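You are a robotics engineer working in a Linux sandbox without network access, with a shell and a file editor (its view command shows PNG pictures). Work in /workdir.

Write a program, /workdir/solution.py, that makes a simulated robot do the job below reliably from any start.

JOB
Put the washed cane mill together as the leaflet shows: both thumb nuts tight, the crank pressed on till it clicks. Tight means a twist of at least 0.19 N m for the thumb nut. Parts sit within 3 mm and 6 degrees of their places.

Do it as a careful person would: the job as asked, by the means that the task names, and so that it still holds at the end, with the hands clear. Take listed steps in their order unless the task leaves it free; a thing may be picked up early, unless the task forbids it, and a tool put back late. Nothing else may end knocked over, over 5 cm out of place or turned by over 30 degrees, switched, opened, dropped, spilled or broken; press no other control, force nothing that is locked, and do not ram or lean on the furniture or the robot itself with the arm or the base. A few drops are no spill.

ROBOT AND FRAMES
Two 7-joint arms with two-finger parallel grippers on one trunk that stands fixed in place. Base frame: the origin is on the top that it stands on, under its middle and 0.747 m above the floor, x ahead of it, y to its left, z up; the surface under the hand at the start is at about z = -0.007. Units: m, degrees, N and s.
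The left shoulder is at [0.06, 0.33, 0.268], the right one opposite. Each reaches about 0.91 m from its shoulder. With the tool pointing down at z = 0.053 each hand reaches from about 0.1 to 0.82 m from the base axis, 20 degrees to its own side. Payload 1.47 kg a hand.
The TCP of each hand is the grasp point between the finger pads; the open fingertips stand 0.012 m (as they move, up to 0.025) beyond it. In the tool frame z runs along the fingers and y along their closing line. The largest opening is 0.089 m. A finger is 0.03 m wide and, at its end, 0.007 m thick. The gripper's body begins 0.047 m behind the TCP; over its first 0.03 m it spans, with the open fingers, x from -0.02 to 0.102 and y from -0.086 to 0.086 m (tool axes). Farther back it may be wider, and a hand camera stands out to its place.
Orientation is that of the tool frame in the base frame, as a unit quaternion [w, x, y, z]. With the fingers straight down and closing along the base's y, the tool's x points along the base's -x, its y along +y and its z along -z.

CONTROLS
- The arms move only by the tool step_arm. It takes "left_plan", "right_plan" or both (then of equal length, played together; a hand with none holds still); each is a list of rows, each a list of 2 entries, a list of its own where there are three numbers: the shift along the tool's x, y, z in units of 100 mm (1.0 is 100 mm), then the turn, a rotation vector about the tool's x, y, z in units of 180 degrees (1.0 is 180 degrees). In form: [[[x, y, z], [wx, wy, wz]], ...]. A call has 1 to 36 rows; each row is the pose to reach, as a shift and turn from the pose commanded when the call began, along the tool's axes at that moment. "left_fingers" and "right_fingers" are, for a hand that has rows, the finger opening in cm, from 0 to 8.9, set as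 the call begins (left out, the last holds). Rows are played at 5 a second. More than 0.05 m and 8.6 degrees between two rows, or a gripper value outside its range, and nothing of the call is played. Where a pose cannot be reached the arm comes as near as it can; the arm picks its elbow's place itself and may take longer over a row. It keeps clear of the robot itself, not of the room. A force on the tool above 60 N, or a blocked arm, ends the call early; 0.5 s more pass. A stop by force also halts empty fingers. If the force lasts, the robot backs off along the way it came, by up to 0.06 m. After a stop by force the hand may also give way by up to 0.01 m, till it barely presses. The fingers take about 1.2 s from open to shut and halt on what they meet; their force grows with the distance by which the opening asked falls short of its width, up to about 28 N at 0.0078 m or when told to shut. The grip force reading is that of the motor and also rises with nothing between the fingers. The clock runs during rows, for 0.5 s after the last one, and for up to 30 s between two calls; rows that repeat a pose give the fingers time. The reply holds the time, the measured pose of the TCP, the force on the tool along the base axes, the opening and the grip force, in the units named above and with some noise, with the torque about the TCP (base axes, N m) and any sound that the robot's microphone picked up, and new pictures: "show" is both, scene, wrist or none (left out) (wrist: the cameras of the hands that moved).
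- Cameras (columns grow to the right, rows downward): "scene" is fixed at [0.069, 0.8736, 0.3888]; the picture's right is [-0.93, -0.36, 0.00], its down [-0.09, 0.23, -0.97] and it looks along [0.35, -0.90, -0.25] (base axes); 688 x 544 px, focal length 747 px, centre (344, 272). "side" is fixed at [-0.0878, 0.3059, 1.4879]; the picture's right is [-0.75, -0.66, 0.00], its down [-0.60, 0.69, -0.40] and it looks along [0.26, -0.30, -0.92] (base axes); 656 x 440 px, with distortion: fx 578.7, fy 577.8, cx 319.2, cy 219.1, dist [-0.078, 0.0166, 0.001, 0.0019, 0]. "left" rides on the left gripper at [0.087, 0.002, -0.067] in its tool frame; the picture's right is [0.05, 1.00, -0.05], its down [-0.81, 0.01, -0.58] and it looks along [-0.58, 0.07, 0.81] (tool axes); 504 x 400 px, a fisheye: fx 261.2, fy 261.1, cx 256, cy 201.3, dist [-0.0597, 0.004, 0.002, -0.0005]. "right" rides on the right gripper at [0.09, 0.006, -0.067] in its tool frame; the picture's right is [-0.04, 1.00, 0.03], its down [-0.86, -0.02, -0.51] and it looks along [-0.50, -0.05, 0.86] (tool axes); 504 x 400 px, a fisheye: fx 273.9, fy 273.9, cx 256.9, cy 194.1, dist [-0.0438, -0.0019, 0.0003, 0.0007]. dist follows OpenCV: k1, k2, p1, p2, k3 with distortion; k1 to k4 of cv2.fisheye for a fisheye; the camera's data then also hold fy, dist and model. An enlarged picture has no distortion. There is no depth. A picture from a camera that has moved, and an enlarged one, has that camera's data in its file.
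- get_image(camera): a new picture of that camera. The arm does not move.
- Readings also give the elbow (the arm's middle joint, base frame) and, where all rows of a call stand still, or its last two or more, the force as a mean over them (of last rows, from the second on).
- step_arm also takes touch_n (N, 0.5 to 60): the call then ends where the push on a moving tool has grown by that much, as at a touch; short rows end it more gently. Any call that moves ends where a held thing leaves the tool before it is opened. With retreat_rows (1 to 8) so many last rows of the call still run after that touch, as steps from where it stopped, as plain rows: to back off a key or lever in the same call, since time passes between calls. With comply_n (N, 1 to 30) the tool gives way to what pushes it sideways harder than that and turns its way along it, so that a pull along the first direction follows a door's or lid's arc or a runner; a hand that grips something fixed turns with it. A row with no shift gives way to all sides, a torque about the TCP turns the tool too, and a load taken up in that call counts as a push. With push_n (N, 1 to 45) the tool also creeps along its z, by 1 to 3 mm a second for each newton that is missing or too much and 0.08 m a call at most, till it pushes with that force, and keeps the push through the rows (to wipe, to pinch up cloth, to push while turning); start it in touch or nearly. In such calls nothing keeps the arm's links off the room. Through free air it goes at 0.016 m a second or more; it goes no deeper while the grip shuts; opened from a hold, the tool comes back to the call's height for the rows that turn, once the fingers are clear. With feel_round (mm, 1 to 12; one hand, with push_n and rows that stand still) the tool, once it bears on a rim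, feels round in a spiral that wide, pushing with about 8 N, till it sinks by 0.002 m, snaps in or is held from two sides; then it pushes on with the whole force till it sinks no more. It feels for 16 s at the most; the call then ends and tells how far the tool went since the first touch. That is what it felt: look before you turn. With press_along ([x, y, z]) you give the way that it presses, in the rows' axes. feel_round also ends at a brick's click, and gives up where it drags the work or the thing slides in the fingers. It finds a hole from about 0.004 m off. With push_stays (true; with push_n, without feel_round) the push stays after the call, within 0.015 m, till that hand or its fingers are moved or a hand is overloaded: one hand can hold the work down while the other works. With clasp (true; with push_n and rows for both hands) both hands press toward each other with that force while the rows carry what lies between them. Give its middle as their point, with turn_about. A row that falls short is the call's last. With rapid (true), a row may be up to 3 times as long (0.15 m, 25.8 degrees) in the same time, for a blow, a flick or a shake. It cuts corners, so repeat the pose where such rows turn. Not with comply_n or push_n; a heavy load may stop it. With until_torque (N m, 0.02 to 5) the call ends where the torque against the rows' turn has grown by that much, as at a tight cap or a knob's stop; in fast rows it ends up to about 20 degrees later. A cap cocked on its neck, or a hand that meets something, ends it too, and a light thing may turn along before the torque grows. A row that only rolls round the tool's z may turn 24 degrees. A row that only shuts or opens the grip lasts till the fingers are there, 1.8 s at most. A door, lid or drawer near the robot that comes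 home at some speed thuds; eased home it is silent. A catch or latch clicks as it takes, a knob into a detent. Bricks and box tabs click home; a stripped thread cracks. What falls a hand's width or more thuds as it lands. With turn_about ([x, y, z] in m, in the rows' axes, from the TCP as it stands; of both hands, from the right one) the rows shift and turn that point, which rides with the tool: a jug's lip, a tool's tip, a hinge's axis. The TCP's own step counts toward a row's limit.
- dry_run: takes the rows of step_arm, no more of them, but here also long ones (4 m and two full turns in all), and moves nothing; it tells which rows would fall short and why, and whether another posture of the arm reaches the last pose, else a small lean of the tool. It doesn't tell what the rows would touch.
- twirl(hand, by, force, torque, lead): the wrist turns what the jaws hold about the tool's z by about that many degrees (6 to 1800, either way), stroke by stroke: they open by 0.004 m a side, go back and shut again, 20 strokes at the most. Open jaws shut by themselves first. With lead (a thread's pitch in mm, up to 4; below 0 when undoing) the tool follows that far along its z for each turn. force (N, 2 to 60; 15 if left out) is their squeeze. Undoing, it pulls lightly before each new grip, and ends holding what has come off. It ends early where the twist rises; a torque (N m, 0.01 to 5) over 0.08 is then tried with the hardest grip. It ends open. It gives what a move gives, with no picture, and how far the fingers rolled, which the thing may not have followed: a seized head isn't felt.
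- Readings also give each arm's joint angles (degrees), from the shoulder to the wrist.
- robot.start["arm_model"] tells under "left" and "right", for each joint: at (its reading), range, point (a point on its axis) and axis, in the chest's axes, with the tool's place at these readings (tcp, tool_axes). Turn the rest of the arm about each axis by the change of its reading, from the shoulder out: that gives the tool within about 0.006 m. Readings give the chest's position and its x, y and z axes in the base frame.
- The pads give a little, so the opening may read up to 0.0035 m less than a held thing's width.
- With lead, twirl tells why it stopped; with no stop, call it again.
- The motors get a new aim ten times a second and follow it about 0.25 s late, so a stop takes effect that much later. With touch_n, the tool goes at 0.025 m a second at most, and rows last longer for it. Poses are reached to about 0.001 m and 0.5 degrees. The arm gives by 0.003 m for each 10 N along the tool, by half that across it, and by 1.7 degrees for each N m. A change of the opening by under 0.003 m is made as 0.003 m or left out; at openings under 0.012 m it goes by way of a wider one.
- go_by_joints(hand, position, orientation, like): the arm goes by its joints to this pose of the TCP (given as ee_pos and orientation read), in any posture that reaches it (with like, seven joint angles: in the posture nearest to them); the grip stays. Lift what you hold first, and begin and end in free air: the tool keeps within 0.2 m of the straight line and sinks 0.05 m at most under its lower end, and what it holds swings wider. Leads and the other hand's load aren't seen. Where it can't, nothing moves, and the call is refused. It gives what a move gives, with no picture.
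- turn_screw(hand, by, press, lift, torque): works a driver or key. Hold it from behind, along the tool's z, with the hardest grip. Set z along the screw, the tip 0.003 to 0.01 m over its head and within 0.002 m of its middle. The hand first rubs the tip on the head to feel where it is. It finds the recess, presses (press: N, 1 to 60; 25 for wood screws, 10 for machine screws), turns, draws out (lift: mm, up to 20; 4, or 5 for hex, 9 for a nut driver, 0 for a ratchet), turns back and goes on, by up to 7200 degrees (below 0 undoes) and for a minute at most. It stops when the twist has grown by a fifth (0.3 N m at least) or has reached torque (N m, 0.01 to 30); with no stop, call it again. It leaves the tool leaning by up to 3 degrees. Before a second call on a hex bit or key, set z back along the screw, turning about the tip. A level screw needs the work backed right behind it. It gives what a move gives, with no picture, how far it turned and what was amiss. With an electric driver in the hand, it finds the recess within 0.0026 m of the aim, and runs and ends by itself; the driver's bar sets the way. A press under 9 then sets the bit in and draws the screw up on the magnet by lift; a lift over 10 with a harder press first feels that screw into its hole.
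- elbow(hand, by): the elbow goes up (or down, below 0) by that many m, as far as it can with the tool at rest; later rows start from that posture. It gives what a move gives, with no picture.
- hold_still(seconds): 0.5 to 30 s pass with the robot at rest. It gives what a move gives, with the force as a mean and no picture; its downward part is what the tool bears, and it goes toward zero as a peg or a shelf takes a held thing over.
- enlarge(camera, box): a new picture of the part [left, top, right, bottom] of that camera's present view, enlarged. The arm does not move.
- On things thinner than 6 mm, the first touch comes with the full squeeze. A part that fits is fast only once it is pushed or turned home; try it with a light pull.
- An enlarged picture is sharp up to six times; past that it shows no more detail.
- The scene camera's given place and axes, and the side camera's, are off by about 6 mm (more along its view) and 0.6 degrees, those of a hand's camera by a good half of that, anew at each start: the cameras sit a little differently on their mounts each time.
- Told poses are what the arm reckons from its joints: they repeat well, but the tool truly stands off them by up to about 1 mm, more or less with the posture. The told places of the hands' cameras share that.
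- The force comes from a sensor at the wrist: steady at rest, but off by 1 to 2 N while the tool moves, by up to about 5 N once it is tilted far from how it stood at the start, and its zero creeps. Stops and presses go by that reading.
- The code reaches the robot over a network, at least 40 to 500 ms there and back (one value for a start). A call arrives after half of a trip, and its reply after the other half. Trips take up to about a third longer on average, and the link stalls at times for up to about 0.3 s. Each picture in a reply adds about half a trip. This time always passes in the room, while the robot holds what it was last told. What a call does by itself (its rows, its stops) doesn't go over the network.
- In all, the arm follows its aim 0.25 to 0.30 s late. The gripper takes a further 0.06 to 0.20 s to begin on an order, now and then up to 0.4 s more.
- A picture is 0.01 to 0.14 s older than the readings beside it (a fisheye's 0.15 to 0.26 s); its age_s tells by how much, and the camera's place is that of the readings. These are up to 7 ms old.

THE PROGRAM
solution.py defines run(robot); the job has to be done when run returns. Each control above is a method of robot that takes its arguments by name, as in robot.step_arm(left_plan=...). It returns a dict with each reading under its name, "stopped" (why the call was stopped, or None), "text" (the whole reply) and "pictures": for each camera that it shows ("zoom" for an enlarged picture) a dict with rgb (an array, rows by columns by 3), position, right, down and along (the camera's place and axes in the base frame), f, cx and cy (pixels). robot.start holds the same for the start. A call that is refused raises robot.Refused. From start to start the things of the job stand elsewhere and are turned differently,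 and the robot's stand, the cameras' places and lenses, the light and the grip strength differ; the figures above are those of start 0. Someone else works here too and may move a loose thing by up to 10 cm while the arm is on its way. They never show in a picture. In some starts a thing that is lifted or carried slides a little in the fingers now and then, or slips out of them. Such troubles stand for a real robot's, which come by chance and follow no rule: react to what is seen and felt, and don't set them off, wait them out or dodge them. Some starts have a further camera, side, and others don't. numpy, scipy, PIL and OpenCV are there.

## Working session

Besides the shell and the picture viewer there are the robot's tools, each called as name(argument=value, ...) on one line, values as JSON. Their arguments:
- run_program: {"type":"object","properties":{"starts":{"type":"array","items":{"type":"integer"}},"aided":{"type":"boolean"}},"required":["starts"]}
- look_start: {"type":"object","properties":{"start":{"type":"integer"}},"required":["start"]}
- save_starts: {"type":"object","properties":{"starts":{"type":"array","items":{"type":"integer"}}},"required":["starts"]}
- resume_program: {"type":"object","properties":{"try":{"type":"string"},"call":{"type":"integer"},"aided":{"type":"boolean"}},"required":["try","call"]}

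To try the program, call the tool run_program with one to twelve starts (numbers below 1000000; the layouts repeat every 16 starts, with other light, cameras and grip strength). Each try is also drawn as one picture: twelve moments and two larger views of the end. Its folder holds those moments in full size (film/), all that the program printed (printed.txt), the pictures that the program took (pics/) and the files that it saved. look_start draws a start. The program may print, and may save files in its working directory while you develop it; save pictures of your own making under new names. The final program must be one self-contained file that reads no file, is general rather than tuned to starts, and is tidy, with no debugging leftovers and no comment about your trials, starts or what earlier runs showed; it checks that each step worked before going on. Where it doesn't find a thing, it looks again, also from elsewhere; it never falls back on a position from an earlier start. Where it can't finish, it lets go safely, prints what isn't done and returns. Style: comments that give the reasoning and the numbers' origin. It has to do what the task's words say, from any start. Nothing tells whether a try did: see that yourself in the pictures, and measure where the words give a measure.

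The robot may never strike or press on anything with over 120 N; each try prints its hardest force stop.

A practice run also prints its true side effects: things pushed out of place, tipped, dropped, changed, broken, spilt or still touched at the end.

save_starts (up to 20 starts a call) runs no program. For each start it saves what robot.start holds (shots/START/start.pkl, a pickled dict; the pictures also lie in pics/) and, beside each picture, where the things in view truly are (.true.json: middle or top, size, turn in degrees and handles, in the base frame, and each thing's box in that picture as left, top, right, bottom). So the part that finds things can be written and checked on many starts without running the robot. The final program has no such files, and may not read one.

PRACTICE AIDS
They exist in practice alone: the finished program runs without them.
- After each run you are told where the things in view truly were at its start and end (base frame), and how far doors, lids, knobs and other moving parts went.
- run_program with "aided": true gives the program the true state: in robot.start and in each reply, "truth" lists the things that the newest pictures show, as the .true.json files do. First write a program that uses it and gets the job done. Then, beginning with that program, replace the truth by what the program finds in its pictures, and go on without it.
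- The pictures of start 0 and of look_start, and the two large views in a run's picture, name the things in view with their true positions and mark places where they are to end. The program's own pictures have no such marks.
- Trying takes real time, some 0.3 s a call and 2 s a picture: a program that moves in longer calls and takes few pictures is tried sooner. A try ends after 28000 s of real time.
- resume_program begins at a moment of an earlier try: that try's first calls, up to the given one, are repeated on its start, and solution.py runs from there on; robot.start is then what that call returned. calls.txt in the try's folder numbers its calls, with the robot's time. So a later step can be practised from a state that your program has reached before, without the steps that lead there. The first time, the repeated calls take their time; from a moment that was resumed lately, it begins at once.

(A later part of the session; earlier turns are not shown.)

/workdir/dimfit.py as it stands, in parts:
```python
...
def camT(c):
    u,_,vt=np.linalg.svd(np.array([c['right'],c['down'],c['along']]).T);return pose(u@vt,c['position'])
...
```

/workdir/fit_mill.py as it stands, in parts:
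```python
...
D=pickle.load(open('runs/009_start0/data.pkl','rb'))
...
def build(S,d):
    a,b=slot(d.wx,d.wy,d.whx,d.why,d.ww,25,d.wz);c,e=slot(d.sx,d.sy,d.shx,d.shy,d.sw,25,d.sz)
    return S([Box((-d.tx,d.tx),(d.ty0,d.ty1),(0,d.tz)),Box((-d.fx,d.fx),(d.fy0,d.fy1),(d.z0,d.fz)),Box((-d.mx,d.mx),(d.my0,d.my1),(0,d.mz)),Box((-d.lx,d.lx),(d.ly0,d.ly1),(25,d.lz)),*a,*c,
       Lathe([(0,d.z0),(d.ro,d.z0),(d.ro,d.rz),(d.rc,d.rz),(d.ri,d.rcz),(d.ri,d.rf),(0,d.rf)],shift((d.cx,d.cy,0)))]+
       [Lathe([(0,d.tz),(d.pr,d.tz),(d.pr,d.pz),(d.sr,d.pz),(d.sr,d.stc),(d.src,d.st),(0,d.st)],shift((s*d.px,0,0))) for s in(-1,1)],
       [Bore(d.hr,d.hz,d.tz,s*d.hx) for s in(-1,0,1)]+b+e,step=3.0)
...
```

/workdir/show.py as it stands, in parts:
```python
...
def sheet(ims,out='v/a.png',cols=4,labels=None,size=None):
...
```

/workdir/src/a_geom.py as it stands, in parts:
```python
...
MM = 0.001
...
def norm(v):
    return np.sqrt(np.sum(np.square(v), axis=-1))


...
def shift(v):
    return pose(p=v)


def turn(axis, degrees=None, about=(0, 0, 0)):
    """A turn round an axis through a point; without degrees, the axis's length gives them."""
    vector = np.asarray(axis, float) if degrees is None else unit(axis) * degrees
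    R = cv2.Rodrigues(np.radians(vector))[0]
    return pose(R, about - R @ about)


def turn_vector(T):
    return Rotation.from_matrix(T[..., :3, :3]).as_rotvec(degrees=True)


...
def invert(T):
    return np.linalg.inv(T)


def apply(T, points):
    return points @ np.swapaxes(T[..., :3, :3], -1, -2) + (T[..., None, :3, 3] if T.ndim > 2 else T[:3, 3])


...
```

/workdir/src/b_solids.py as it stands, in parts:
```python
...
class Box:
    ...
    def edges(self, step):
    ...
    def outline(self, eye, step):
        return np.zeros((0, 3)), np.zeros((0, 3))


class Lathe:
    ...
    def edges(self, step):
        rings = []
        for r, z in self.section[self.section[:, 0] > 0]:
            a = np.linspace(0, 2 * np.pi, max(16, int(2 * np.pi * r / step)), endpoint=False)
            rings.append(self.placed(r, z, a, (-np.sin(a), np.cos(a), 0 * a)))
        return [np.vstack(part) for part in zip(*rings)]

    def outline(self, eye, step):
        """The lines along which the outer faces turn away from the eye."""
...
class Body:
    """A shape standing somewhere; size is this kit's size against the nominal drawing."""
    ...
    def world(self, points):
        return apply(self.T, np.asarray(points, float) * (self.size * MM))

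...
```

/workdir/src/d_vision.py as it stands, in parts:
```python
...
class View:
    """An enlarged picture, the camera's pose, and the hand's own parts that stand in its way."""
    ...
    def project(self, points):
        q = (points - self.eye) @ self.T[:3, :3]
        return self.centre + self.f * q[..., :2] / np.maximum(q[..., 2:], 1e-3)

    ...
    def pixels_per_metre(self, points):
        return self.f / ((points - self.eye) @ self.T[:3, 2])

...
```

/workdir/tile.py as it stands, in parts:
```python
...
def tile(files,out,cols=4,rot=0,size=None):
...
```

```bash
cd /workdir; cat src/a_geom.py src/b_solids.py
```

```text
import itertools

import cv2
import numpy as np
from scipy.optimize import least_squares
from scipy.spatial.transform import Rotation

cv2.setNumThreads(1)

MM = 0.001
X, Y, Z = np.eye(3)


# ----------------------------------------------------------------------------
# Poses: 4 x 4 matrices, metres and degrees
# ----------------------------------------------------------------------------

def norm(v):
    return np.sqrt(np.sum(np.square(v), axis=-1))


def unit(v):
    v = np.asarray(v, float)
    return v / np.maximum(norm(v), 1e-12)[..., None]


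def dot(a, b):
    return np.sum(a * b, axis=-1)


def wrap(degrees, period=360.0):
    return (degrees + period / 2) % period - period / 2


def angle(a, b):
    return np.degrees(np.arccos(np.clip(dot(unit(a), unit(b)), -1, 1)))


def bearing(v):
    return np.degrees(np.arctan2(v[..., 1], v[..., 0]))


def pose(R=np.eye(3), p=(0, 0, 0)):
    T = np.eye(4)
    T[:3, :3], T[:3, 3] = R, p
    return T


def shift(v):
    return pose(p=v)


def turn(axis, degrees=None, about=(0, 0, 0)):
    """A turn round an axis through a point; without degrees, the axis's length gives them."""
    vector = np.asarray(axis, float) if degrees is None else unit(axis) * degrees
    R = cv2.Rodrigues(np.radians(vector))[0]
    return pose(R, about - R @ about)


def turn_vector(T):
    return Rotation.from_matrix(T[..., :3, :3]).as_rotvec(degrees=True)


def swing(a, b, about=(0, 0, 0)):
    """The smallest turn that takes direction a to direction b."""
    return turn(np.cross(a, b) + 1e-12, angle(a, b), about)


def invert(T):
    return np.linalg.inv(T)


def apply(T, points):
    return points @ np.swapaxes(T[..., :3, :3], -1, -2) + (T[..., None, :3, 3] if T.ndim > 2 else T[:3, 3])


def blend(A, B, share):
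    R = turn(turn_vector(B @ invert(A)) * share) @ A
    return pose(R[:3, :3], A[:3, 3] + share * (B[:3, 3] - A[:3, 3]))


# ----------------------------------------------------------------------------
# Solids. One description serves twice: its signed distance tells what a hand
# would hit and what hides what, and its edges are fitted to the pictures.
# Lengths in this section are millimetres.
# ----------------------------------------------------------------------------

class Box:
    """A block between two corners, or several copies of it spaced evenly round z."""

    def __init__(self, x, y, z, frame=np.eye(4), copies=1, drawn=True):
        low, high = np.array([x, y, z], float).T
        self.middle, self.half = (low + high) / 2, (high - low) / 2
        self.frame, self.inverse, self.copies, self.drawn = frame, invert(frame), copies, drawn

    def distance(self, points):
        q = apply(self.inverse, points)
        if self.copies > 1:
            r, a = np.hypot(q[:, 0], q[:, 1]), np.radians(wrap(bearing(q), 360 / self.copies))
            q = np.column_stack([r * np.cos(a), r * np.sin(a), q[:, 2]])
        x, y, z = (np.abs(q[:, i] - self.middle[i]) - self.half[i] for i in range(3))
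        outside = np.sqrt(np.maximum(x, 0) ** 2 + np.maximum(y, 0) ** 2 + np.maximum(z, 0) ** 2)
        return outside + np.minimum(np.maximum(np.maximum(x, y), z), 0)

    def edges(self, step):
        points, tangents = [], []
        for k, a, b in itertools.product(range(3), (-1, 1), (-1, 1)):
            n = int(round(2 * self.half[k] / step - 0.4))
            for t in (np.arange(n) + 1) / (n + 1) * 2 - 1:
                points.append(self.middle + self.half * np.roll([t, a, b], k))
                tangents.append(np.eye(3)[k])
        frames = [self.frame @ turn(Z, 360 * i / self.copies) for i in range(self.copies)]
        points, tangents = np.reshape(points, (-1, 3)), np.reshape(tangents, (-1, 3))
        return (np.vstack([apply(F, points) for F in frames]),
                np.vstack([tangents @ F[:3, :3].T for F in frames]))

    def outline(self, eye, step):
        return np.zeros((0, 3)), np.zeros((0, 3))


class Lathe:
    """A turned solid; its section is a list of (radius, height), counterclockwise."""

    CELL = 0.15

    def __init__(self, section, frame=np.eye(4), drawn=True):
        self.section = np.array(section, float)
        self.frame, self.inverse, self.drawn = frame, invert(frame), drawn
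        self.sides = [(a, b) for a, b in zip(self.section, np.roll(self.section, -1, 0)) if a[0] + b[0] > 0]
        self.low, self.high = np.array([0, self.section[:, 1].min() - 2]), self.section.max(0) + 2
        self.table = None

    def tabulate(self):
        r, z = np.meshgrid(*(np.arange(lo, hi + self.CELL, self.CELL, dtype=np.float32)
                             for lo, hi in zip(self.low, self.high)), indexing="ij")
        nearest, inside = np.full(r.shape, 1e3, np.float32), np.zeros(r.shape, bool)
        for (r0, z0), (r1, z1) in self.sides:
            dr, dz = r1 - r0, z1 - z0
            t = np.clip(((r - r0) * dr + (z - z0) * dz) / (dr * dr + dz * dz), 0, 1)
            nearest = np.minimum(nearest, np.hypot(r - r0 - t * dr, z - z0 - t * dz))
            if dz:
                inside ^= ((z0 > z) != (z1 > z)) & (r < r0 + (z - z0) * dr / dz)
        self.table = np.where(inside, -nearest, nearest).astype(np.float32)

    def distance(self, points):
        if self.table is None:
            self.tabulate()
        q = apply(self.inverse, points)
        r, z = np.sqrt(q[:, 0] ** 2 + q[:, 1] ** 2), q[:, 2]
        rc, zc = np.minimum(r, self.high[0]), np.clip(z, self.low[1], self.high[1])
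        near = self.table[(rc / self.CELL + 0.5).astype(int), ((zc - self.low[1]) / self.CELL + 0.5).astype(int)]
        beyond = np.sqrt((r - rc) ** 2 + (z - zc) ** 2)
        return np.where(beyond > 0, np.maximum(np.sqrt(near ** 2 + beyond ** 2), beyond + 2), near)

    def placed(self, r, z, azimuth, tangent):
        points = np.column_stack([r * np.cos(azimuth), r * np.sin(azimuth), z + 0 * azimuth])
        return apply(self.frame, points), np.column_stack(tangent) @ self.frame[:3, :3].T

    def edges(self, step):
        rings = []
        for r, z in self.section[self.section[:, 0] > 0]:
            a = np.linspace(0, 2 * np.pi, max(16, int(2 * np.pi * r / step)), endpoint=False)
            rings.append(self.placed(r, z, a, (-np.sin(a), np.cos(a), 0 * a)))
        return [np.vstack(part) for part in zip(*rings)]

    def outline(self, eye, step):
        """The lines along which the outer faces turn away from the eye."""
        e = apply(self.inverse, eye)
        lines = [(np.zeros((0, 3)), np.zeros((0, 3)))]
        for a, b in self.sides:
            n = int(norm(b - a) / step)
            dr, dz = unit(b - a)
            if n and dz > 0.3:
                r, z = (a + ((np.arange(n) + 1) / (n + 1))[:, None] * (b - a)).T
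                cosine = (r + dr / dz * (e[2] - z)) / max(np.hypot(e[0], e[1]), 1e-6)
                ok = np.abs(cosine) < 0.95
                for sign in (-1, 1):
                    az = np.arctan2(e[1], e[0]) + sign * np.arccos(cosine[ok])
                    lines.append(self.placed(r[ok], z[ok], az, (dr * np.cos(az), dr * np.sin(az), dz + 0 * az)))
        return [np.vstack(part) for part in zip(*lines)]


def rod(radius, z0, z1, x=0.0, y=0.0, frame=np.eye(4), drawn=True):
    return Lathe([(0, z0), (radius, z0), (radius, z1), (0, z1)], frame @ shift((x, y, 0)), drawn)


class Bore:
    """A round hole between two heights, cut out of whatever it passes through."""

    def __init__(self, radius, z0, z1, x=0.0, y=0.0, frame=np.eye(4)):
        self.edges = rod(radius, z0, z1, x, y, frame).edges
        self.distance = rod(radius, z0 - 1, z1 + 1, x, y, frame).distance
        self.drawn = True


class Shape:
    """Solids joined together, less their bores; step is the spacing of the edge points."""

    def __init__(self, solids, bores=(), step=2.0):
        self.solids, self.bores, self.step = solids, bores, step
        every = [(s.drawn, *s.edges(step)) for s in (*solids, *bores)]
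        self.hull = np.vstack([p for _, p, _ in every])
        self.low, self.high = self.hull.min(0), self.hull.max(0)
        self.middle = (self.low + self.high) / 2
        self.radius = norm(self.hull - self.middle).max()
        drawn = np.concatenate([np.full(len(p), d) for d, p, _ in every]) & (self.distance(self.hull) > -0.2)
        self.points, self.tangents = self.hull[drawn], np.vstack([t for _, _, t in every])[drawn]

    def distance(self, points):
        d = self.solids[0].distance(points)
        for solid in self.solids[1:]:
            d = np.minimum(d, solid.distance(points))
        for bore in self.bores:
            d = np.maximum(d, -bore.distance(points))
        return d

    def hides(self, points, eye, margin=-0.15):
        """Which points have this shape (grown by margin) between them and the eye."""
        rays = unit(eye - points) + 1e-12
        a, b = (self.low - 1 - margin - points) / rays, (self.high + 1 + margin - points) / rays
        t = np.maximum(np.minimum(a, b).max(1), 0.5)
        end = np.minimum(np.maximum(a, b).min(1), norm(eye - points))
        hidden = np.zeros(len(points), bool)
        live = np.flatnonzero(t < end)
        for i in range(40):
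            if not len(live):
                break
            d = self.distance(points[live] + t[live, None] * rays[live]) - margin
            hidden[live[d < 0]] = True
            t[live] += np.maximum(d, 0.5 + 0.12 * i)
            live = live[(d >= 0) & (t[live] < end[live])]
        return hidden

    def seen_edges(self, eye):
        lines = [(self.points, self.tangents)] + [s.outline(eye, self.step) for s in self.solids if s.drawn]
        points, tangents = (np.vstack(part) for part in zip(*lines))
        seen = ~self.hides(points, eye)
        return points[seen], tangents[seen]


class Body:
    """A shape standing somewhere; size is this kit's size against the nominal drawing."""

    def __init__(self, shape, T, size=1.0):
        self.shape, self.T, self.size = shape, T, size

    def world(self, points):
        return apply(self.T, np.asarray(points, float) * (self.size * MM))

    def local(self, points):
        return (points - self.T[:3, 3]) @ self.T[:3, :3] / (self.size * MM)

    @property
    def middle(self):
        return self.world(self.shape.middle)

    @property
    def radius(self):
        return self.shape.radius * self.size * MM

    def distance(self, points, within=0.06):
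        """Signed distance in metres; beyond `within`, that of the bounding box will do."""
        q = self.local(points)
        d = norm(np.maximum(np.maximum(self.shape.low - q, q - self.shape.high), 0))
        near = d * (self.size * MM) < within
        if near.any():
            d[near] = self.shape.distance(q[near])
        return d * (self.size * MM)

    def hides(self, points, eye, margin=1.0):
        return self.shape.hides(self.local(points), self.local(eye), margin)
```

```bash
cd /workdir; cat src/d_vision.py; cat devlib.py dimfit.py fit_mill.py show.py
```

```text
# ----------------------------------------------------------------------------
# Fitting a shape's edges to enlarged (and so undistorted) pictures
# ----------------------------------------------------------------------------

# Brightness and two colour differences: brass on pine differs in colour more than in brightness.
OPPONENT = np.array([[0.33, 0.34, 0.33], [0.7, -0.7, 0.0], [0.3, 0.3, -0.6]], np.float32)
FAINTEST_EDGE = 4.0     # grey levels; just above what the grain leaves after smoothing


class View:
    """An enlarged picture, the camera's pose, and the hand's own parts that stand in its way."""

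    def __init__(self, picture, T, screens=()):
        self.rgb, self.f = picture["rgb"], picture["f"]
        self.centre = np.array([picture["cx"], picture["cy"]]) - 0.5
        self.T, self.screens = T, list(screens)

    @property
    def eye(self):
        return self.T[:3, 3]

    def project(self, points):
        q = (points - self.eye) @ self.T[:3, :3]
        return self.centre + self.f * q[..., :2] / np.maximum(q[..., 2:], 1e-3)

    def shows(self, points, border=4):
        uv = self.project(points)
        return np.all((uv > border) & (uv < np.array(self.rgb.shape[1::-1]) - 1 - border), axis=-1)

    def pixels_per_metre(self, points):
        return self.f / ((points - self.eye) @ self.T[:3, 2])

    def on_level(self, uv, z):
        rays = np.column_stack([(uv - self.centre) / self.f, np.ones(len(uv))]) @ self.T[:3, :3].T
        return self.eye + rays * ((z - self.eye[2]) / np.minimum(rays[:, 2:], -0.2))

    def visible(self, points, others):
        seen = self.shows(points)
        if seen.any():
            # Only bodies near the line of sight can hide anything.
            middle = points[seen].mean(0)
            spread, line = norm(points[seen] - middle).max(), self.eye - middle
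            for body in (*self.screens, *others):
                along = np.clip((body.middle - middle) @ line / (line @ line), 0, 1)
                if seen.any() and norm(body.middle - middle - along * line) < body.radius + spread:
                    seen[seen] = ~body.hides(points[seen], self.eye)
        return seen

    def edges_of(self, body, others):
        """Edge points of the body (in its own frame) that this picture ought to show."""
        points, tangents = body.shape.seen_edges(body.local(self.eye))
        world = body.world(points)
        across = norm(np.cross(tangents @ body.T[:3, :3].T, unit(world - self.eye))) > 0.3
        seen = across & self.visible(world, others)
        return points[seen], tangents[seen]

    def find_edges(self, points, tangents, reach):
        """Looks across each predicted edge for the real one, within reach (m).

        Gives the offsets in pixels, their contrast, and how an offset changes as its point moves."""
        uv, scale = self.project(points), self.pixels_per_metre(points)
        along = unit(self.project(points + 1e-4 * tangents) - uv)
        across = along[:, ::-1] * [1, -1]
        span = max(3.0, reach * np.median(scale))
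        step, blur = span / 9, max(1.0, span / 12)
        side = 2 * blur
        grid = (uv[:, None, None] + across[:, None, None] * (np.arange(-11, 12) * step)[:, None]
                + along[:, None, None] * np.array([-side, 0, side])[:, None, None])
        u0, v0 = np.maximum(grid.min((0, 1, 2)) - 3 * blur, 0).astype(int)
        u1, v1 = np.maximum(grid.max((0, 1, 2)) + 3 * blur, 0).astype(int) + 2
        crop = self.rgb[v0:v1, u0:u1]
        if not crop.size:
            return np.zeros(len(uv)), np.zeros(len(uv)), np.zeros((len(uv), 3))
        image = cv2.GaussianBlur(cv2.transform(crop.astype(np.float32), OPPONENT), (0, 0), blur)
        strip = cv2.remap(image, (grid - [u0, v0]).reshape(len(uv), -1, 2).astype(np.float32), None,
                          cv2.INTER_LINEAR, borderMode=cv2.BORDER_REPLICATE).reshape(len(uv), 3, 23, 3)
        # A step of height h, blurred, has the slope h / (2.5 blur). Edges that run over 30 degrees off cancel out.
        rise = norm((strip[:, :, 2:] - strip[:, :, :-2]).mean(1)) / (2 * step)
        skew = norm(strip[:, 2, 1:-1] - strip[:, 0, 1:-1]) / (2 * side)
        left, mid, right = rise[:, :-2], rise[:, 1:-1], rise[:, 2:]
        contrast = np.sqrt(np.maximum(mid ** 2 - 3 * skew[:, 1:-1] ** 2, 0)) * 2.5 * blur
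        contrast *= (mid >= left) & (mid > right) & (contrast > FAINTEST_EDGE)
        offset = (np.arange(-9, 10) + 0.5 * (right - left) / np.maximum(2 * mid - left - right, 1e-6)) * step
        best = np.argmax(contrast / (contrast + 15) * np.exp(-(np.arange(-9, 10) / 8) ** 2), axis=1)
        rows = np.arange(len(uv))
        slope = np.column_stack([across, -dot(across, uv - self.centre) / self.f]) * scale[:, None]
        return np.clip(offset[rows, best], -span, span), contrast[rows, best], slope @ self.T[:3, :3].T


def fit(body, views, others=(), reach=0.004, give=(0.01,) * 3, lean=(10.0,) * 3, axes=np.eye(3)):
    """Moves the body so that its edges lie on those in the pictures; returns the share of them that do.

    give (m) and lean (degrees), along and round `axes`, say how far the first guess may be off."""
    guess, pivot = body.T, body.middle
    stiffness = 1 / np.r_[give, np.radians(lean)] ** 2
    reaches = [reach * 0.6 ** i for i in range(9) if reach * 0.6 ** i > 0.0007] + [0.0005, 0.0005]
    edges, seen_at = [], None
    body.support = body.seen = 0
    for reach in reaches:
        if seen_at is None or norm(apply(body.T - seen_at, body.shape.hull[::20] * MM)).max() > 0.002:
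            edges, seen_at = [(v, *v.edges_of(body, others)) for v in views], body.T
        rows = []
        for view, points, tangents in edges:
            if len(points) > 5:
                world = body.world(points)
                offset, contrast, slope = view.find_edges(world, tangents @ body.T[:3, :3].T, reach)
                # An edge is good to half a pixel, and the drawing to 0.1 mm.
                scale = view.pixels_per_metre(world)
                noise = np.hypot(0.5, 0.0001 * scale)
                J = np.hstack([slope @ axes, np.cross(world - body.middle, slope) @ axes])
                rows.append(np.column_stack([J / noise[:, None], offset / noise, contrast,
                                             np.maximum(reach * scale / noise, 4)]))
        if not rows:
            return 0.0
        rows = np.vstack(rows)
        J, (offset, contrast, limit) = rows[:, :6], rows[:, 6:].T
        gone = np.r_[(body.middle - pivot) @ axes, np.radians(turn_vector(body.T @ invert(guess))) @ axes]
        move = np.zeros(6)
        for tight in (1.2, 0.8, 0.6, 0.6):
            weight = contrast / (contrast + 10) * np.maximum(1 - ((offset - J @ move) / (tight * limit)) ** 2, 0) ** 2
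            # Neighbouring points err together, and coarse rounds are less sure than fine ones.
            weight *= 0.2 * (4 / limit) ** 2
            information = (J.T * weight) @ J
            move = np.linalg.solve(information + np.diag(stiffness), (J.T * weight) @ offset - stiffness * gone)
        body.T = shift(axes @ move[:3]) @ turn(axes @ np.degrees(move[3:]), about=body.middle) @ body.T
        body.support = float(np.mean((contrast > 0) & (np.abs(offset - J @ move) < 2.5)))
        body.seen, body.information = len(rows), information
    return body.support


import json,glob,cv2,numpy as np,pickle,os
from show import sheet
np.set_printoptions(precision=2,suppress=True,linewidth=170)
def loadpic(f):
    f=f.rsplit('.',1)[0] if f.endswith(('.png','.json')) else f
    c=json.load(open(f+'.json'));c={k:(np.array(v) if isinstance(v,list) else v) for k,v in c.items()};c['rgb']=cv2.imread(f+'.png')[...,::-1].copy();return c
def ray(c,u,v,rot=True):
    if rot:u,v=503-u,503-v
    d=c['along']+c['right']*(u-c['cx'])/c['f']+c['down']*(v-c['cy'])/c['f'];return d/np.linalg.norm(d)
def tri(obs):
    A=np.zeros((3,3));b=np.zeros(3)
    for c,u,v in obs:
        d=ray(c,u,v);M=np.eye(3)-np.outer(d,d);A+=M;b+=M@c['position']
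    return np.linalg.solve(A,b)
def onz(c,u,v,z):
    d=ray(c,u,v);return c['position']+d*(z-c['position'][2])/d[2]
def src(upto='z'):
    return ''.join(open(f).read() for f in sorted(glob.glob('/workdir/src/*.py')) if os.path.basename(f)[0]<=upto)
from devlib import *
exec(src('d'))
def camT(c):
    u,_,vt=np.linalg.svd(np.array([c['right'],c['down'],c['along']]).T);return pose(u@vt,c['position'])
def draw(view,bodies,others=(),rot=True,col=(255,0,255)):
    im=view.rgb.copy()
    for b in bodies:
        p,t=view.edges_of(b,others)
        for u,v in view.project(b.world(p)): cv2.circle(im,(int(u*16),int(v*16)),12,col,-1,cv2.LINE_AA,4)
    return im[::-1,::-1] if rot else im
def all_edges(sh,eye):
    L=[s.edges(sh.step) for s in (*sh.solids,*sh.bores) if s.drawn]+[s.outline(eye,sh.step) for s in sh.solids if s.drawn]
    return [np.vstack(x) for x in zip(*L)]
class Raw:
    def __init__(s,solids,bores=(),step=2.0): s.solids,s.bores,s.step=solids,bores,step
def dimfit(build,dims,groups,size,reaches=(2,1.2,0.8,0.5,0.5),fixed=(),give=0.01,lean=5,others=lambda g:(),prior=2.0):
    """groups: list of [T, views]; build(Shape, dims)"""
    from types import SimpleNamespace as NS
    names=[k for k in dims if k not in fixed];n=len(names)
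    for reach in reaches:
        sh=build(Shape,NS(**dims)); pert=[build(Raw,NS(**{**dims,k:dims[k]+1e-5})) for k in names]
        rows=[];meta=[]
        for gi,g in enumerate(groups):
            b=Body(sh,g[0],size if np.isscalar(size) else size[gi])
            for v in g[1]:
                eye=b.local(v.eye);p,t=all_edges(sh,eye);w=b.world(p);tw=t@b.T[:3,:3].T
                ok=v.shows(w)&(norm(np.cross(tw,unit(w-v.eye)))>0.3)&(sh.distance(p)>-0.2)
                if ok.sum()<6:continue
                ok[ok]=~sh.hides(p[ok],eye)&v.visible(w[ok],others(gi))
                if ok.sum()<6:continue
                off,con,sl=v.find_edges(w[ok],tw[ok],reach*MM);sc=v.pixels_per_metre(w[ok]);noise=np.hypot(.5,1e-4*sc)
                J=np.zeros((ok.sum(),n+6*len(groups)),np.float32)
                for k,s2 in enumerate(pert):
                    p2=all_edges(s2,eye)[0]
                    if len(p2)==len(p): J[:,k]=dot(sl,b.world(p2[ok])-w[ok])/1e-5
                J[:,n+6*gi:n+6*gi+6]=np.hstack([sl*MM,np.cross(w[ok]-b.middle,sl)*np.pi/180])
                rows.append(J/noise[:,None].astype('f'));meta.append(np.column_stack([off/noise,con,np.maximum(reach*MM*sc/noise,4)]))
        J=np.vstack(rows);off,con,lim=np.vstack(meta).T;x=np.zeros(J.shape[1])
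        for tight in(1.2,.8,.6,.6):
            w=con/(con+10)*np.maximum(1-((off-J@x)/(tight*lim))**2,0)**2*0.2*(4/lim)**2
            H=(J.T*w)@J+np.diag(np.r_[np.ones(n)/prior**2,np.tile(np.r_[[(MM/give)**2]*3,[lean**-2.]*3],len(groups))]);x=np.linalg.solve(H,(J.T*w)@off)
        for k,d in zip(names,x):dims[k]+=d
        for gi,g in enumerate(groups):
            m=x[n+6*gi:n+6*gi+6];g[0]=shift(m[:3]*MM)@turn(m[3:],about=Body(sh,g[0],size if np.isscalar(size) else size[gi]).middle)@g[0]
    sd=np.sqrt(np.diag(np.linalg.inv(H)))
    print('support',np.mean((con>0)&(abs(off)<2.5)).round(2),', '.join(f'{k}={dims[k]:.2f}'+('?' if s>.15 else '') for k,s in zip(names,sd)))
    return build(Shape,NS(**dims))
def fingers(T,w):
    w*=1000;tip=12+np.sqrt(55**2-(w/2-9)**2)-42
    return [Body(Shape([Box((-19,19),(w/2-3,w/2+25),(tip-75,tip+4),turn(Z,a))],step=8),T) for a in(0,180)]
from dimfit import *
D=pickle.load(open('runs/009_start0/data.pkl','rb'))
def slot(x,y,hx,hy,wall,z0,z1):
    return [Box((x-hx-wall,x+hx+wall),(y-hy-wall,y+hy+wall),(0,z1))],[Slot((x-hx,x+hx),(y-hy,y+hy),(z0,z1))]
class Slot:
    def __init__(s,x,y,z): s.edges=Box(x,y,z).edges;s.distance=Box(x,y,(z[0],z[1]+1)).distance;s.drawn=True
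def build(S,d):
    a,b=slot(d.wx,d.wy,d.whx,d.why,d.ww,25,d.wz);c,e=slot(d.sx,d.sy,d.shx,d.shy,d.sw,25,d.sz)
    return S([Box((-d.tx,d.tx),(d.ty0,d.ty1),(0,d.tz)),Box((-d.fx,d.fx),(d.fy0,d.fy1),(d.z0,d.fz)),Box((-d.mx,d.mx),(d.my0,d.my1),(0,d.mz)),Box((-d.lx,d.lx),(d.ly0,d.ly1),(25,d.lz)),*a,*c,
       Lathe([(0,d.z0),(d.ro,d.z0),(d.ro,d.rz),(d.rc,d.rz),(d.ri,d.rcz),(d.ri,d.rf),(0,d.rf)],shift((d.cx,d.cy,0)))]+
       [Lathe([(0,d.tz),(d.pr,d.tz),(d.pr,d.pz),(d.sr,d.pz),(d.sr,d.stc),(d.src,d.st),(0,d.st)],shift((s*d.px,0,0))) for s in(-1,1)],
       [Bore(d.hr,d.hz,d.tz,s*d.hx) for s in(-1,0,1)]+b+e,step=3.0)
dims=dict(tx=121.1,ty0=-36.1,ty1=35.1,tz=46.01,fx=128.1,fy0=-59.1,fy1=42.1,fz=4.1,z0=0.01,mx=122.1,my0=-51.1,my1=36.1,mz=30.1,lx=91.5,ly0=31.1,ly1=36.1,lz=48.1,wx=-27.1,wy=-43.5,whx=25.1,why=3.3,ww=3.5,wz=45.1,
 sx=58.1,sy=-54.1,shx=9.5,shy=3.3,sw=3.5,sz=41.1,cx=58.1,cy=-104.1,ro=32.5,rz=10.1,rc=27.1,rcz=8.5,ri=26.1,rf=3.1,pr=9.5,pz=132.1,sr=4.1,stc=152.1,src=3.1,st=153.2,px=106.3,hr=10.01,hz=33.1,hx=54.0)
from types import SimpleNamespace as NS
if __name__=='__main__':
    sh=build(Shape,NS(**dims));groups=[];meta=[]
    import time;t=time.time()
    for i,d in enumerate(D):
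        if d['name']=='millall' and i not in(64,72):
            vs=[View(e['pic'],camT(d['pic']),fingers(e['T'],e['w'])) for e in D[i:i+7]]
            b=Body(sh,shift([.3294,-.1425,-.007])@turn(Z,-99),1.025);s=fit(b,vs[:1],reach=0.012,lean=(1,1,2));s2=fit(b,vs,reach=0.003,lean=(1,1,2))
            groups.append([b.T,vs]);meta.append(i)
    print(time.time()-t)
    sh=dimfit(build,dims,groups,1.025,(3,2,2,1.2,1.2,.8,.5,.5),fixed=('hx','tz'))
    pickle.dump((dims,[g[0] for g in groups],meta),open('mill_fit.pkl','wb'))
    sheet([draw(groups[g][1][k],[Body(sh,groups[g][0],1.025)]) for g,k in((16,0),(15,4),(16,2),(14,3),(12,1),(17,5))],cols=3)
import cv2,numpy as np,pickle
def sheet(ims,out='v/a.png',cols=4,labels=None,size=None):
    ims=[np.ascontiguousarray(i) for i in ims]
    if size: ims=[cv2.resize(i,(size,size*i.shape[0]//i.shape[1]),interpolation=cv2.INTER_AREA) for i in ims]
    for k,i in enumerate(ims):
        if labels is not None: cv2.putText(i,str(labels[k]),(3,14),0,0.45,(255,255,0),1,cv2.LINE_AA)
    cols=min(cols,len(ims))
    while len(ims)%cols: ims.append(0*ims[0])
    cv2.imwrite(out,np.vstack([np.hstack(ims[i:i+cols]) for i in range(0,len(ims),cols)])[...,::-1])
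```

```bash
cd /workdir; kill -- -$(cat /tmp/bash_jobs.1000/e290700ba710/pid); sleep 1
python3 - <<'E'
s=open('dimfit.py').read()
s=s.replace("""    L=[s.edges(sh.step) for s in (*sh.solids,*sh.bores) if s.drawn]+[s.outline(eye,sh.step) for s in sh.solids if s.drawn]
""","""    if not hasattr(sh,'static'): sh.static=[np.vstack(x) for x in zip(*[s.edges(sh.step) for s in (*sh.solids,*sh.bores) if s.drawn])]
    L=[sh.static]+[s.outline(eye,sh.step) for s in sh.solids if s.drawn]
""")
open('dimfit.py','w').write(s)
E
export OPENBLAS_NUM_THREADS=1; time timeout 400 python3 -u fit_mill.py
```

```text
7.7003631591796875
support 0.79 tx=121.23, ty0=-35.95, ty1=34.11, fx=128.32, fy0=-59.20, fy1=38.30, fz=2.80, z0=2.62, mx=120.10, my0=-47.31, my1=34.26, mz=31.88, lx=89.58, ly0=29.27, ly1=33.69, lz=51.54, wx=-27.03, wy=-42.93, whx=25.49, why=4.59, ww=2.44, wz=46.11, sx=56.98, sy=-53.27, shx=10.20, shy=3.00, sw=3.22, sz=42.82, cx=56.79, cy=-102.33, ro=32.15, rz=9.08, rc=27.16, rcz=7.15, ri=25.27, rf=2.35, pr=9.42, pz=129.15, sr=3.74, stc=152.18, src=2.81, st=154.23, px=106.12, hr=9.79, hz=32.94
real	0m57.812s
user	0m55.994s
sys	0m1.749s
```

View /workdir/v/a.png

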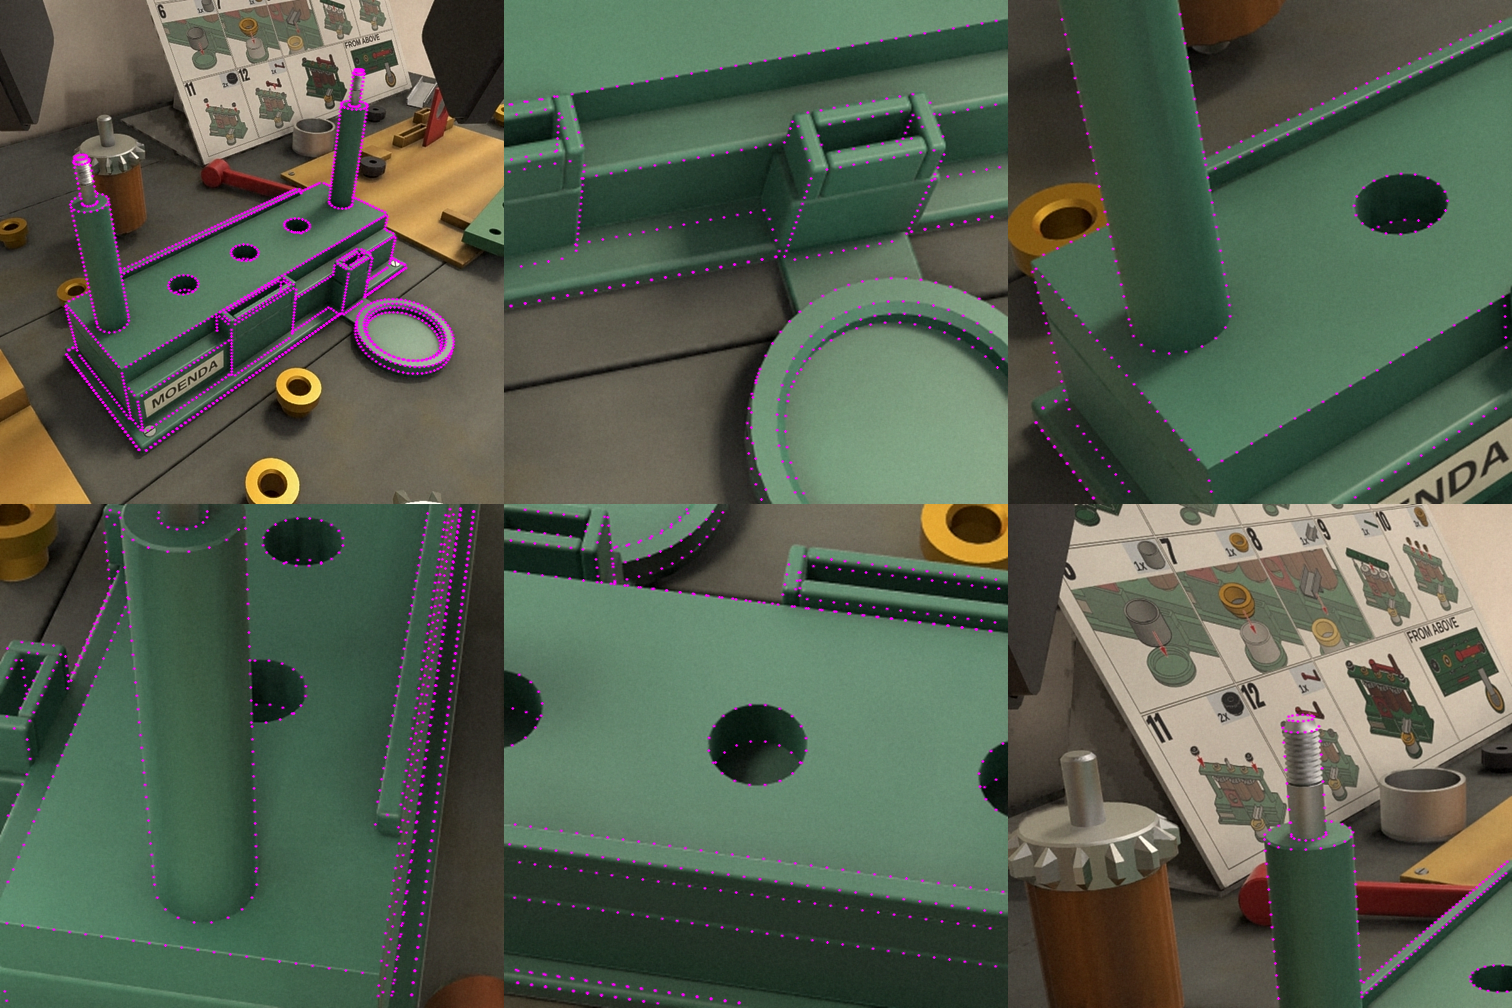

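```bash
cd /workdir; export OPENBLAS_NUM_THREADS=1; cat > /tmp/t.py <<'E'
import sys;sys.path.insert(0,'/workdir')
from fit_mill import *
dims,Ts,meta=pickle.load(open('mill_fit.pkl','rb'))
sh=build(Shape,NS(**dims))
for T,i in zip(Ts,meta): print(i,D[i]['hand'],(T[:3,3]*1000).round(1),turn_vector(T@turn(Z,99)).round(2))
ims=[];lab=[]
for P in([57,-53,42],[-27,-43,45]):
  c=[]
  for T,i in zip(Ts,meta):
    b=Body(sh,T,1.025)
    for k in range(1,7):
        v=View(D[i+k]['pic'],camT(D[i]['pic']))
        uv=v.project(b.world([P]))[0]
        if norm(uv-252)<90:c.append((v.pixels_per_metre(b.world([P]))[0],i,k,v,b))
  print([(round(x[0]),x[1],x[2]) for x in c])
  for x in c[::max(1,len(c)//6)][:6]: ims.append(x[3].rgb[::-1,::-1]);lab.append(x[1:3])
sheet(ims,cols=3,labels=lab)
E
python3 /tmp/t.py
```

```text
8 left [ 328.5 -138.4    1.5] [-0.06  0.26 -0.59]
16 left [ 328.7 -136.3    1.1] [ 0.23  0.22 -0.63]
24 left [ 331.8 -134.9   -0.1] [-0.17 -0.12 -0.45]
32 left [ 333.4 -136.7    0.5] [-0.23  0.06 -0.49]
40 left [ 332.9 -139.1    0.8] [-0.13  0.25 -0.52]
48 left [ 326.5 -140.3   -0.2] [ 0.41  0.15 -0.43]
56 left [ 326.4 -137.8    0.6] [ 0.91  0.27 -0.37]
88 right [ 331.5 -134.5   -4. ] [ 0.13 -0.06 -0.03]
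97 right [ 333.9 -139.    -3.8] [-0.03 -0.08 -0.05]
106 right [ 326.4 -137.4   -4. ] [ 0.09  0.16 -0.05]
115 right [ 326.8 -136.8   -5.7] [ 0.08  0.39 -0.26]
124 right [ 328.9 -134.6   -4.9] [ 0.27  0.21 -0.21]
133 right [ 331.8 -134.6   -4.3] [ 0.31  0.02 -0.21]
142 right [ 333.6 -136.3   -4.4] [ 0.25 -0.13 -0.24]
151 right [ 333.9 -139.9   -5. ] [ 0.01 -0.26 -0.34]
160 right [ 327.7 -141.2   -4.6] [-0.27  0.15 -0.2 ]
169 right [ 326.5 -139.5   -5.1] [-0.18  0.28 -0.3 ]
178 right [ 326.5 -138.    -5.5] [-0.05  0.35 -0.39]
[(4908, 142, 4), (5322, 151, 4)]
[(2711, 151, 6)]
```

View /workdir/v/a.png

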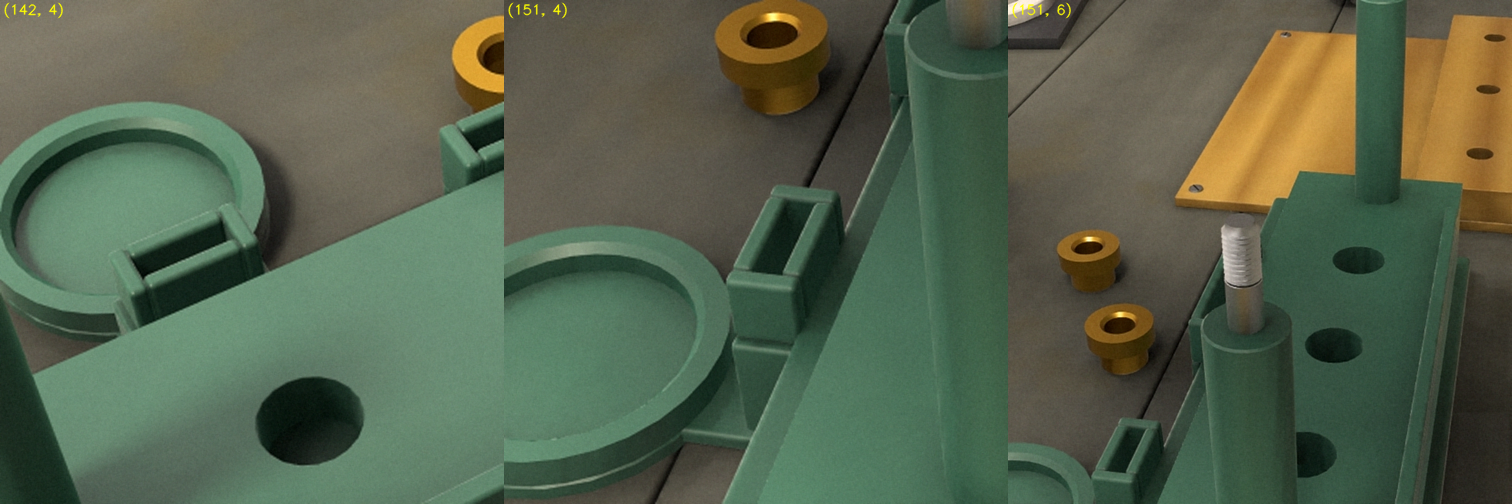

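```bash
cd /workdir; export OPENBLAS_NUM_THREADS=1; cat > cal0.py <<'E'
from fit_mill import *
dims,Ts,meta=pickle.load(open('mill_fit.pkl','rb'))
def P(x): return shift(x[:3]*MM)@turn(x[3:6])
pts=np.array([[-100,0,150],[100,0,150],[-100,-50,40],[100,30,40.]])*1.025e-3
def res(x,idx,size=None):
    M=P(x[12:18])@Ts[8];M=shift(x[12:15]*MM)@turn(x[15:18],about=Ts[8][:3,3])@Ts[8];s=1+x[18]/100;r=[]
    for g in idx:
        d=D[meta[g]];C=camT(d['pic']);E=P(x[:6] if d['hand']=='left' else x[6:12])
        r.append((apply(C@E,apply(invert(C)@Ts[g],pts)*s)-apply(M,pts*s)).ravel()/MM)
    return np.r_[np.concatenate(r)/0.5,x[:12]/np.tile([3,3,5,.4,.4,.4],2),x[15:17]/0.3,x[18]/3]
if __name__=='__main__':
  for idx in(range(18),range(7),range(7,18),range(7,12),range(12,18),[0,2,4,7,9,11]):
    s=least_squares(res,np.zeros(19),args=(list(idx),));print(s.x[:6],s.x[6:12],s.x[12:15]+Ts[8][:3,3]*1000,s.x[15:]);
    if len(idx)==18:
        x=s.x;print((s.fun[:18*12].reshape(18,12)*.5).round(1))
  M=shift(x[12:15]*MM)@turn(x[15:18],about=Ts[8][:3,3])@Ts[8]
  pickle.dump(dict(left=P(x[:6]),right=P(x[6:12]),M=M,size=1.025*(1+x[18]/100)),open('cal0.pkl','wb'))
  for g in (0,1,8,9):
    d=D[meta[g]];A=invert(d['T'])@camT(d['pic']);print(A[:3,3]*1000,turn_vector(A))
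  print({k:v for k,v in D[8]['pic'].items() if k!='rgb'}); np.set_printoptions(precision=6);print(D[8]['pic']['right'],D[8]['pic']['position'])
E
python3 cal0.py
```

```text
[ 0.29 -0.01  4.1   0.21 -0.21 -0.27] [ 2.82  0.54 -1.26 -0.02  0.09  0.34] [ 330.15 -138.05   -5.74] [ 0.11  0.14 -0.36  0.7 ]
[[-0.2  0.5  0.3  0.1  0.4  0.2 -0.1  0.5  0.3  0.2  0.5  0.2]
 [-0.4  0.4 -0.2 -0.2  0.4 -0.  -0.3  0.3 -0.3 -0.1  0.3 -0. ]
 [-0.  -0.1 -0.4 -0.1 -0.1 -0.4 -0.3 -0.1 -0.3 -0.3 -0.1 -0.4]
 [ 0.2  0.2  0.1  0.1  0.2 -0.2  0.1  0.4  0.1 -0.   0.3 -0.3]
 [ 0.3 -0.   0.2  0.2 -0.  -0.3  0.3  0.2  0.2  0.2  0.2 -0.3]
 [-0.1  0.  -0.1 -0.2  0.   0.  -0.1 -0.1 -0.2 -0.1 -0.1  0. ]
 [-0.1  0.1  1.   0.2  0.1 -0.5 -0.5  0.9  1.2 -0.2  1.  -0.6]
 [-0.2  0.3  0.1 -0.1  0.3  0.1 -0.1  0.2 -0.   0.1  0.3  0.2]
 [ 0.   0.   0.1  0.1 -0.   0.4  0.1 -0.2  0.1  0.2 -0.2  0.4]
 [-0.3  0.   0.  -0.2  0.   0.1 -0.4 -0.   0.  -0.3  0.   0.1]
 [ 0.2 -0.6 -1.   0.1 -0.6 -0.7  0.1 -0.7 -0.9 -0.  -0.7 -0.7]
 [ 0.  -0.2 -0.2  0.  -0.2 -0.   0.1 -0.2 -0.2  0.  -0.2 -0. ]
 [ 0.3 -0.1  0.3  0.2 -0.1  0.4  0.4 -0.2  0.3  0.2 -0.2  0.4]
 [ 0.1 -0.1  0.3 -0.  -0.1  0.5  0.1 -0.1  0.4 -0.1 -0.2  0.5]
 [ 0.2 -0.3  0.1 -0.  -0.2  0.3  0.1 -0.3  0.1 -0.1 -0.4  0.3]
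 [-0.   0.1 -0.1 -0.1  0.1  0.2  0.  -0.1 -0.2 -0.  -0.1  0.2]
 [ 0.   0.  -0.2 -0.   0.   0.   0.1 -0.1 -0.2  0.1 -0.1  0.1]
 [ 0.2 -0.2 -0.3  0.1 -0.2 -0.1  0.3 -0.3 -0.3  0.2 -0.4 -0.1]]
[ 0.31 -0.17  2.02  0.18 -0.23 -0.31] [ 0. -0.  0.  0. -0. -0.] [ 330.02 -137.7    -6.19] [ 0.19  0.16 -0.31  1.32]
[0. 0. 0. 0. 0. 0.] [ 2.85  0.49  1.03 -0.04  0.09  0.37] [ 330.26 -138.27   -5.31] [ 0.05  0.11 -0.39  0.06]
[0. 0. 0. 0. 0. 0.] [ 2.84  0.32  0.54 -0.07  0.11  0.35] [ 330.21 -138.28   -5.26] [ 0.04  0.12 -0.36  0.14]
[0. 0. 0. 0. 0. 0.] [ 1.86  0.9  -0.06 -0.01  0.24  0.18] [ 330.29 -138.3    -5.11] [ 0.04  0.12 -0.18  0.33]
[ 0.01 -0.28  2.99  0.15 -0.1  -0.12] [ 2.93  0.28 -2.37 -0.06  0.11  0.39] [ 330.16 -138.25   -6.02] [ 0.04  0.13 -0.4   1.04]
[ 87.61   2.55 -67.45] [-30.42 -25.09  84.96]
[ 87.28   2.32 -67.12] [-30.54 -24.98  84.89]
[ 88.97   6.35 -67.74] [-21.97 -25.86  89.66]
[ 89.13   6.03 -67.5 ] [-21.89 -25.88  89.62]
{'position': array([ 0.34, -0.14,  0.41]), 'right': array([-0.17, -0.98, -0.  ]), 'down': array([-0.98,  0.17,  0.  ]), 'along': array([-0.,  0., -1.]), 'f': 510.3, 'cx': 250.5, 'cy': 219.2, 'age_s': 0.188}
[-0.1737 -0.9848 -0.0005] [ 0.3367 -0.1351  0.4136]
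```

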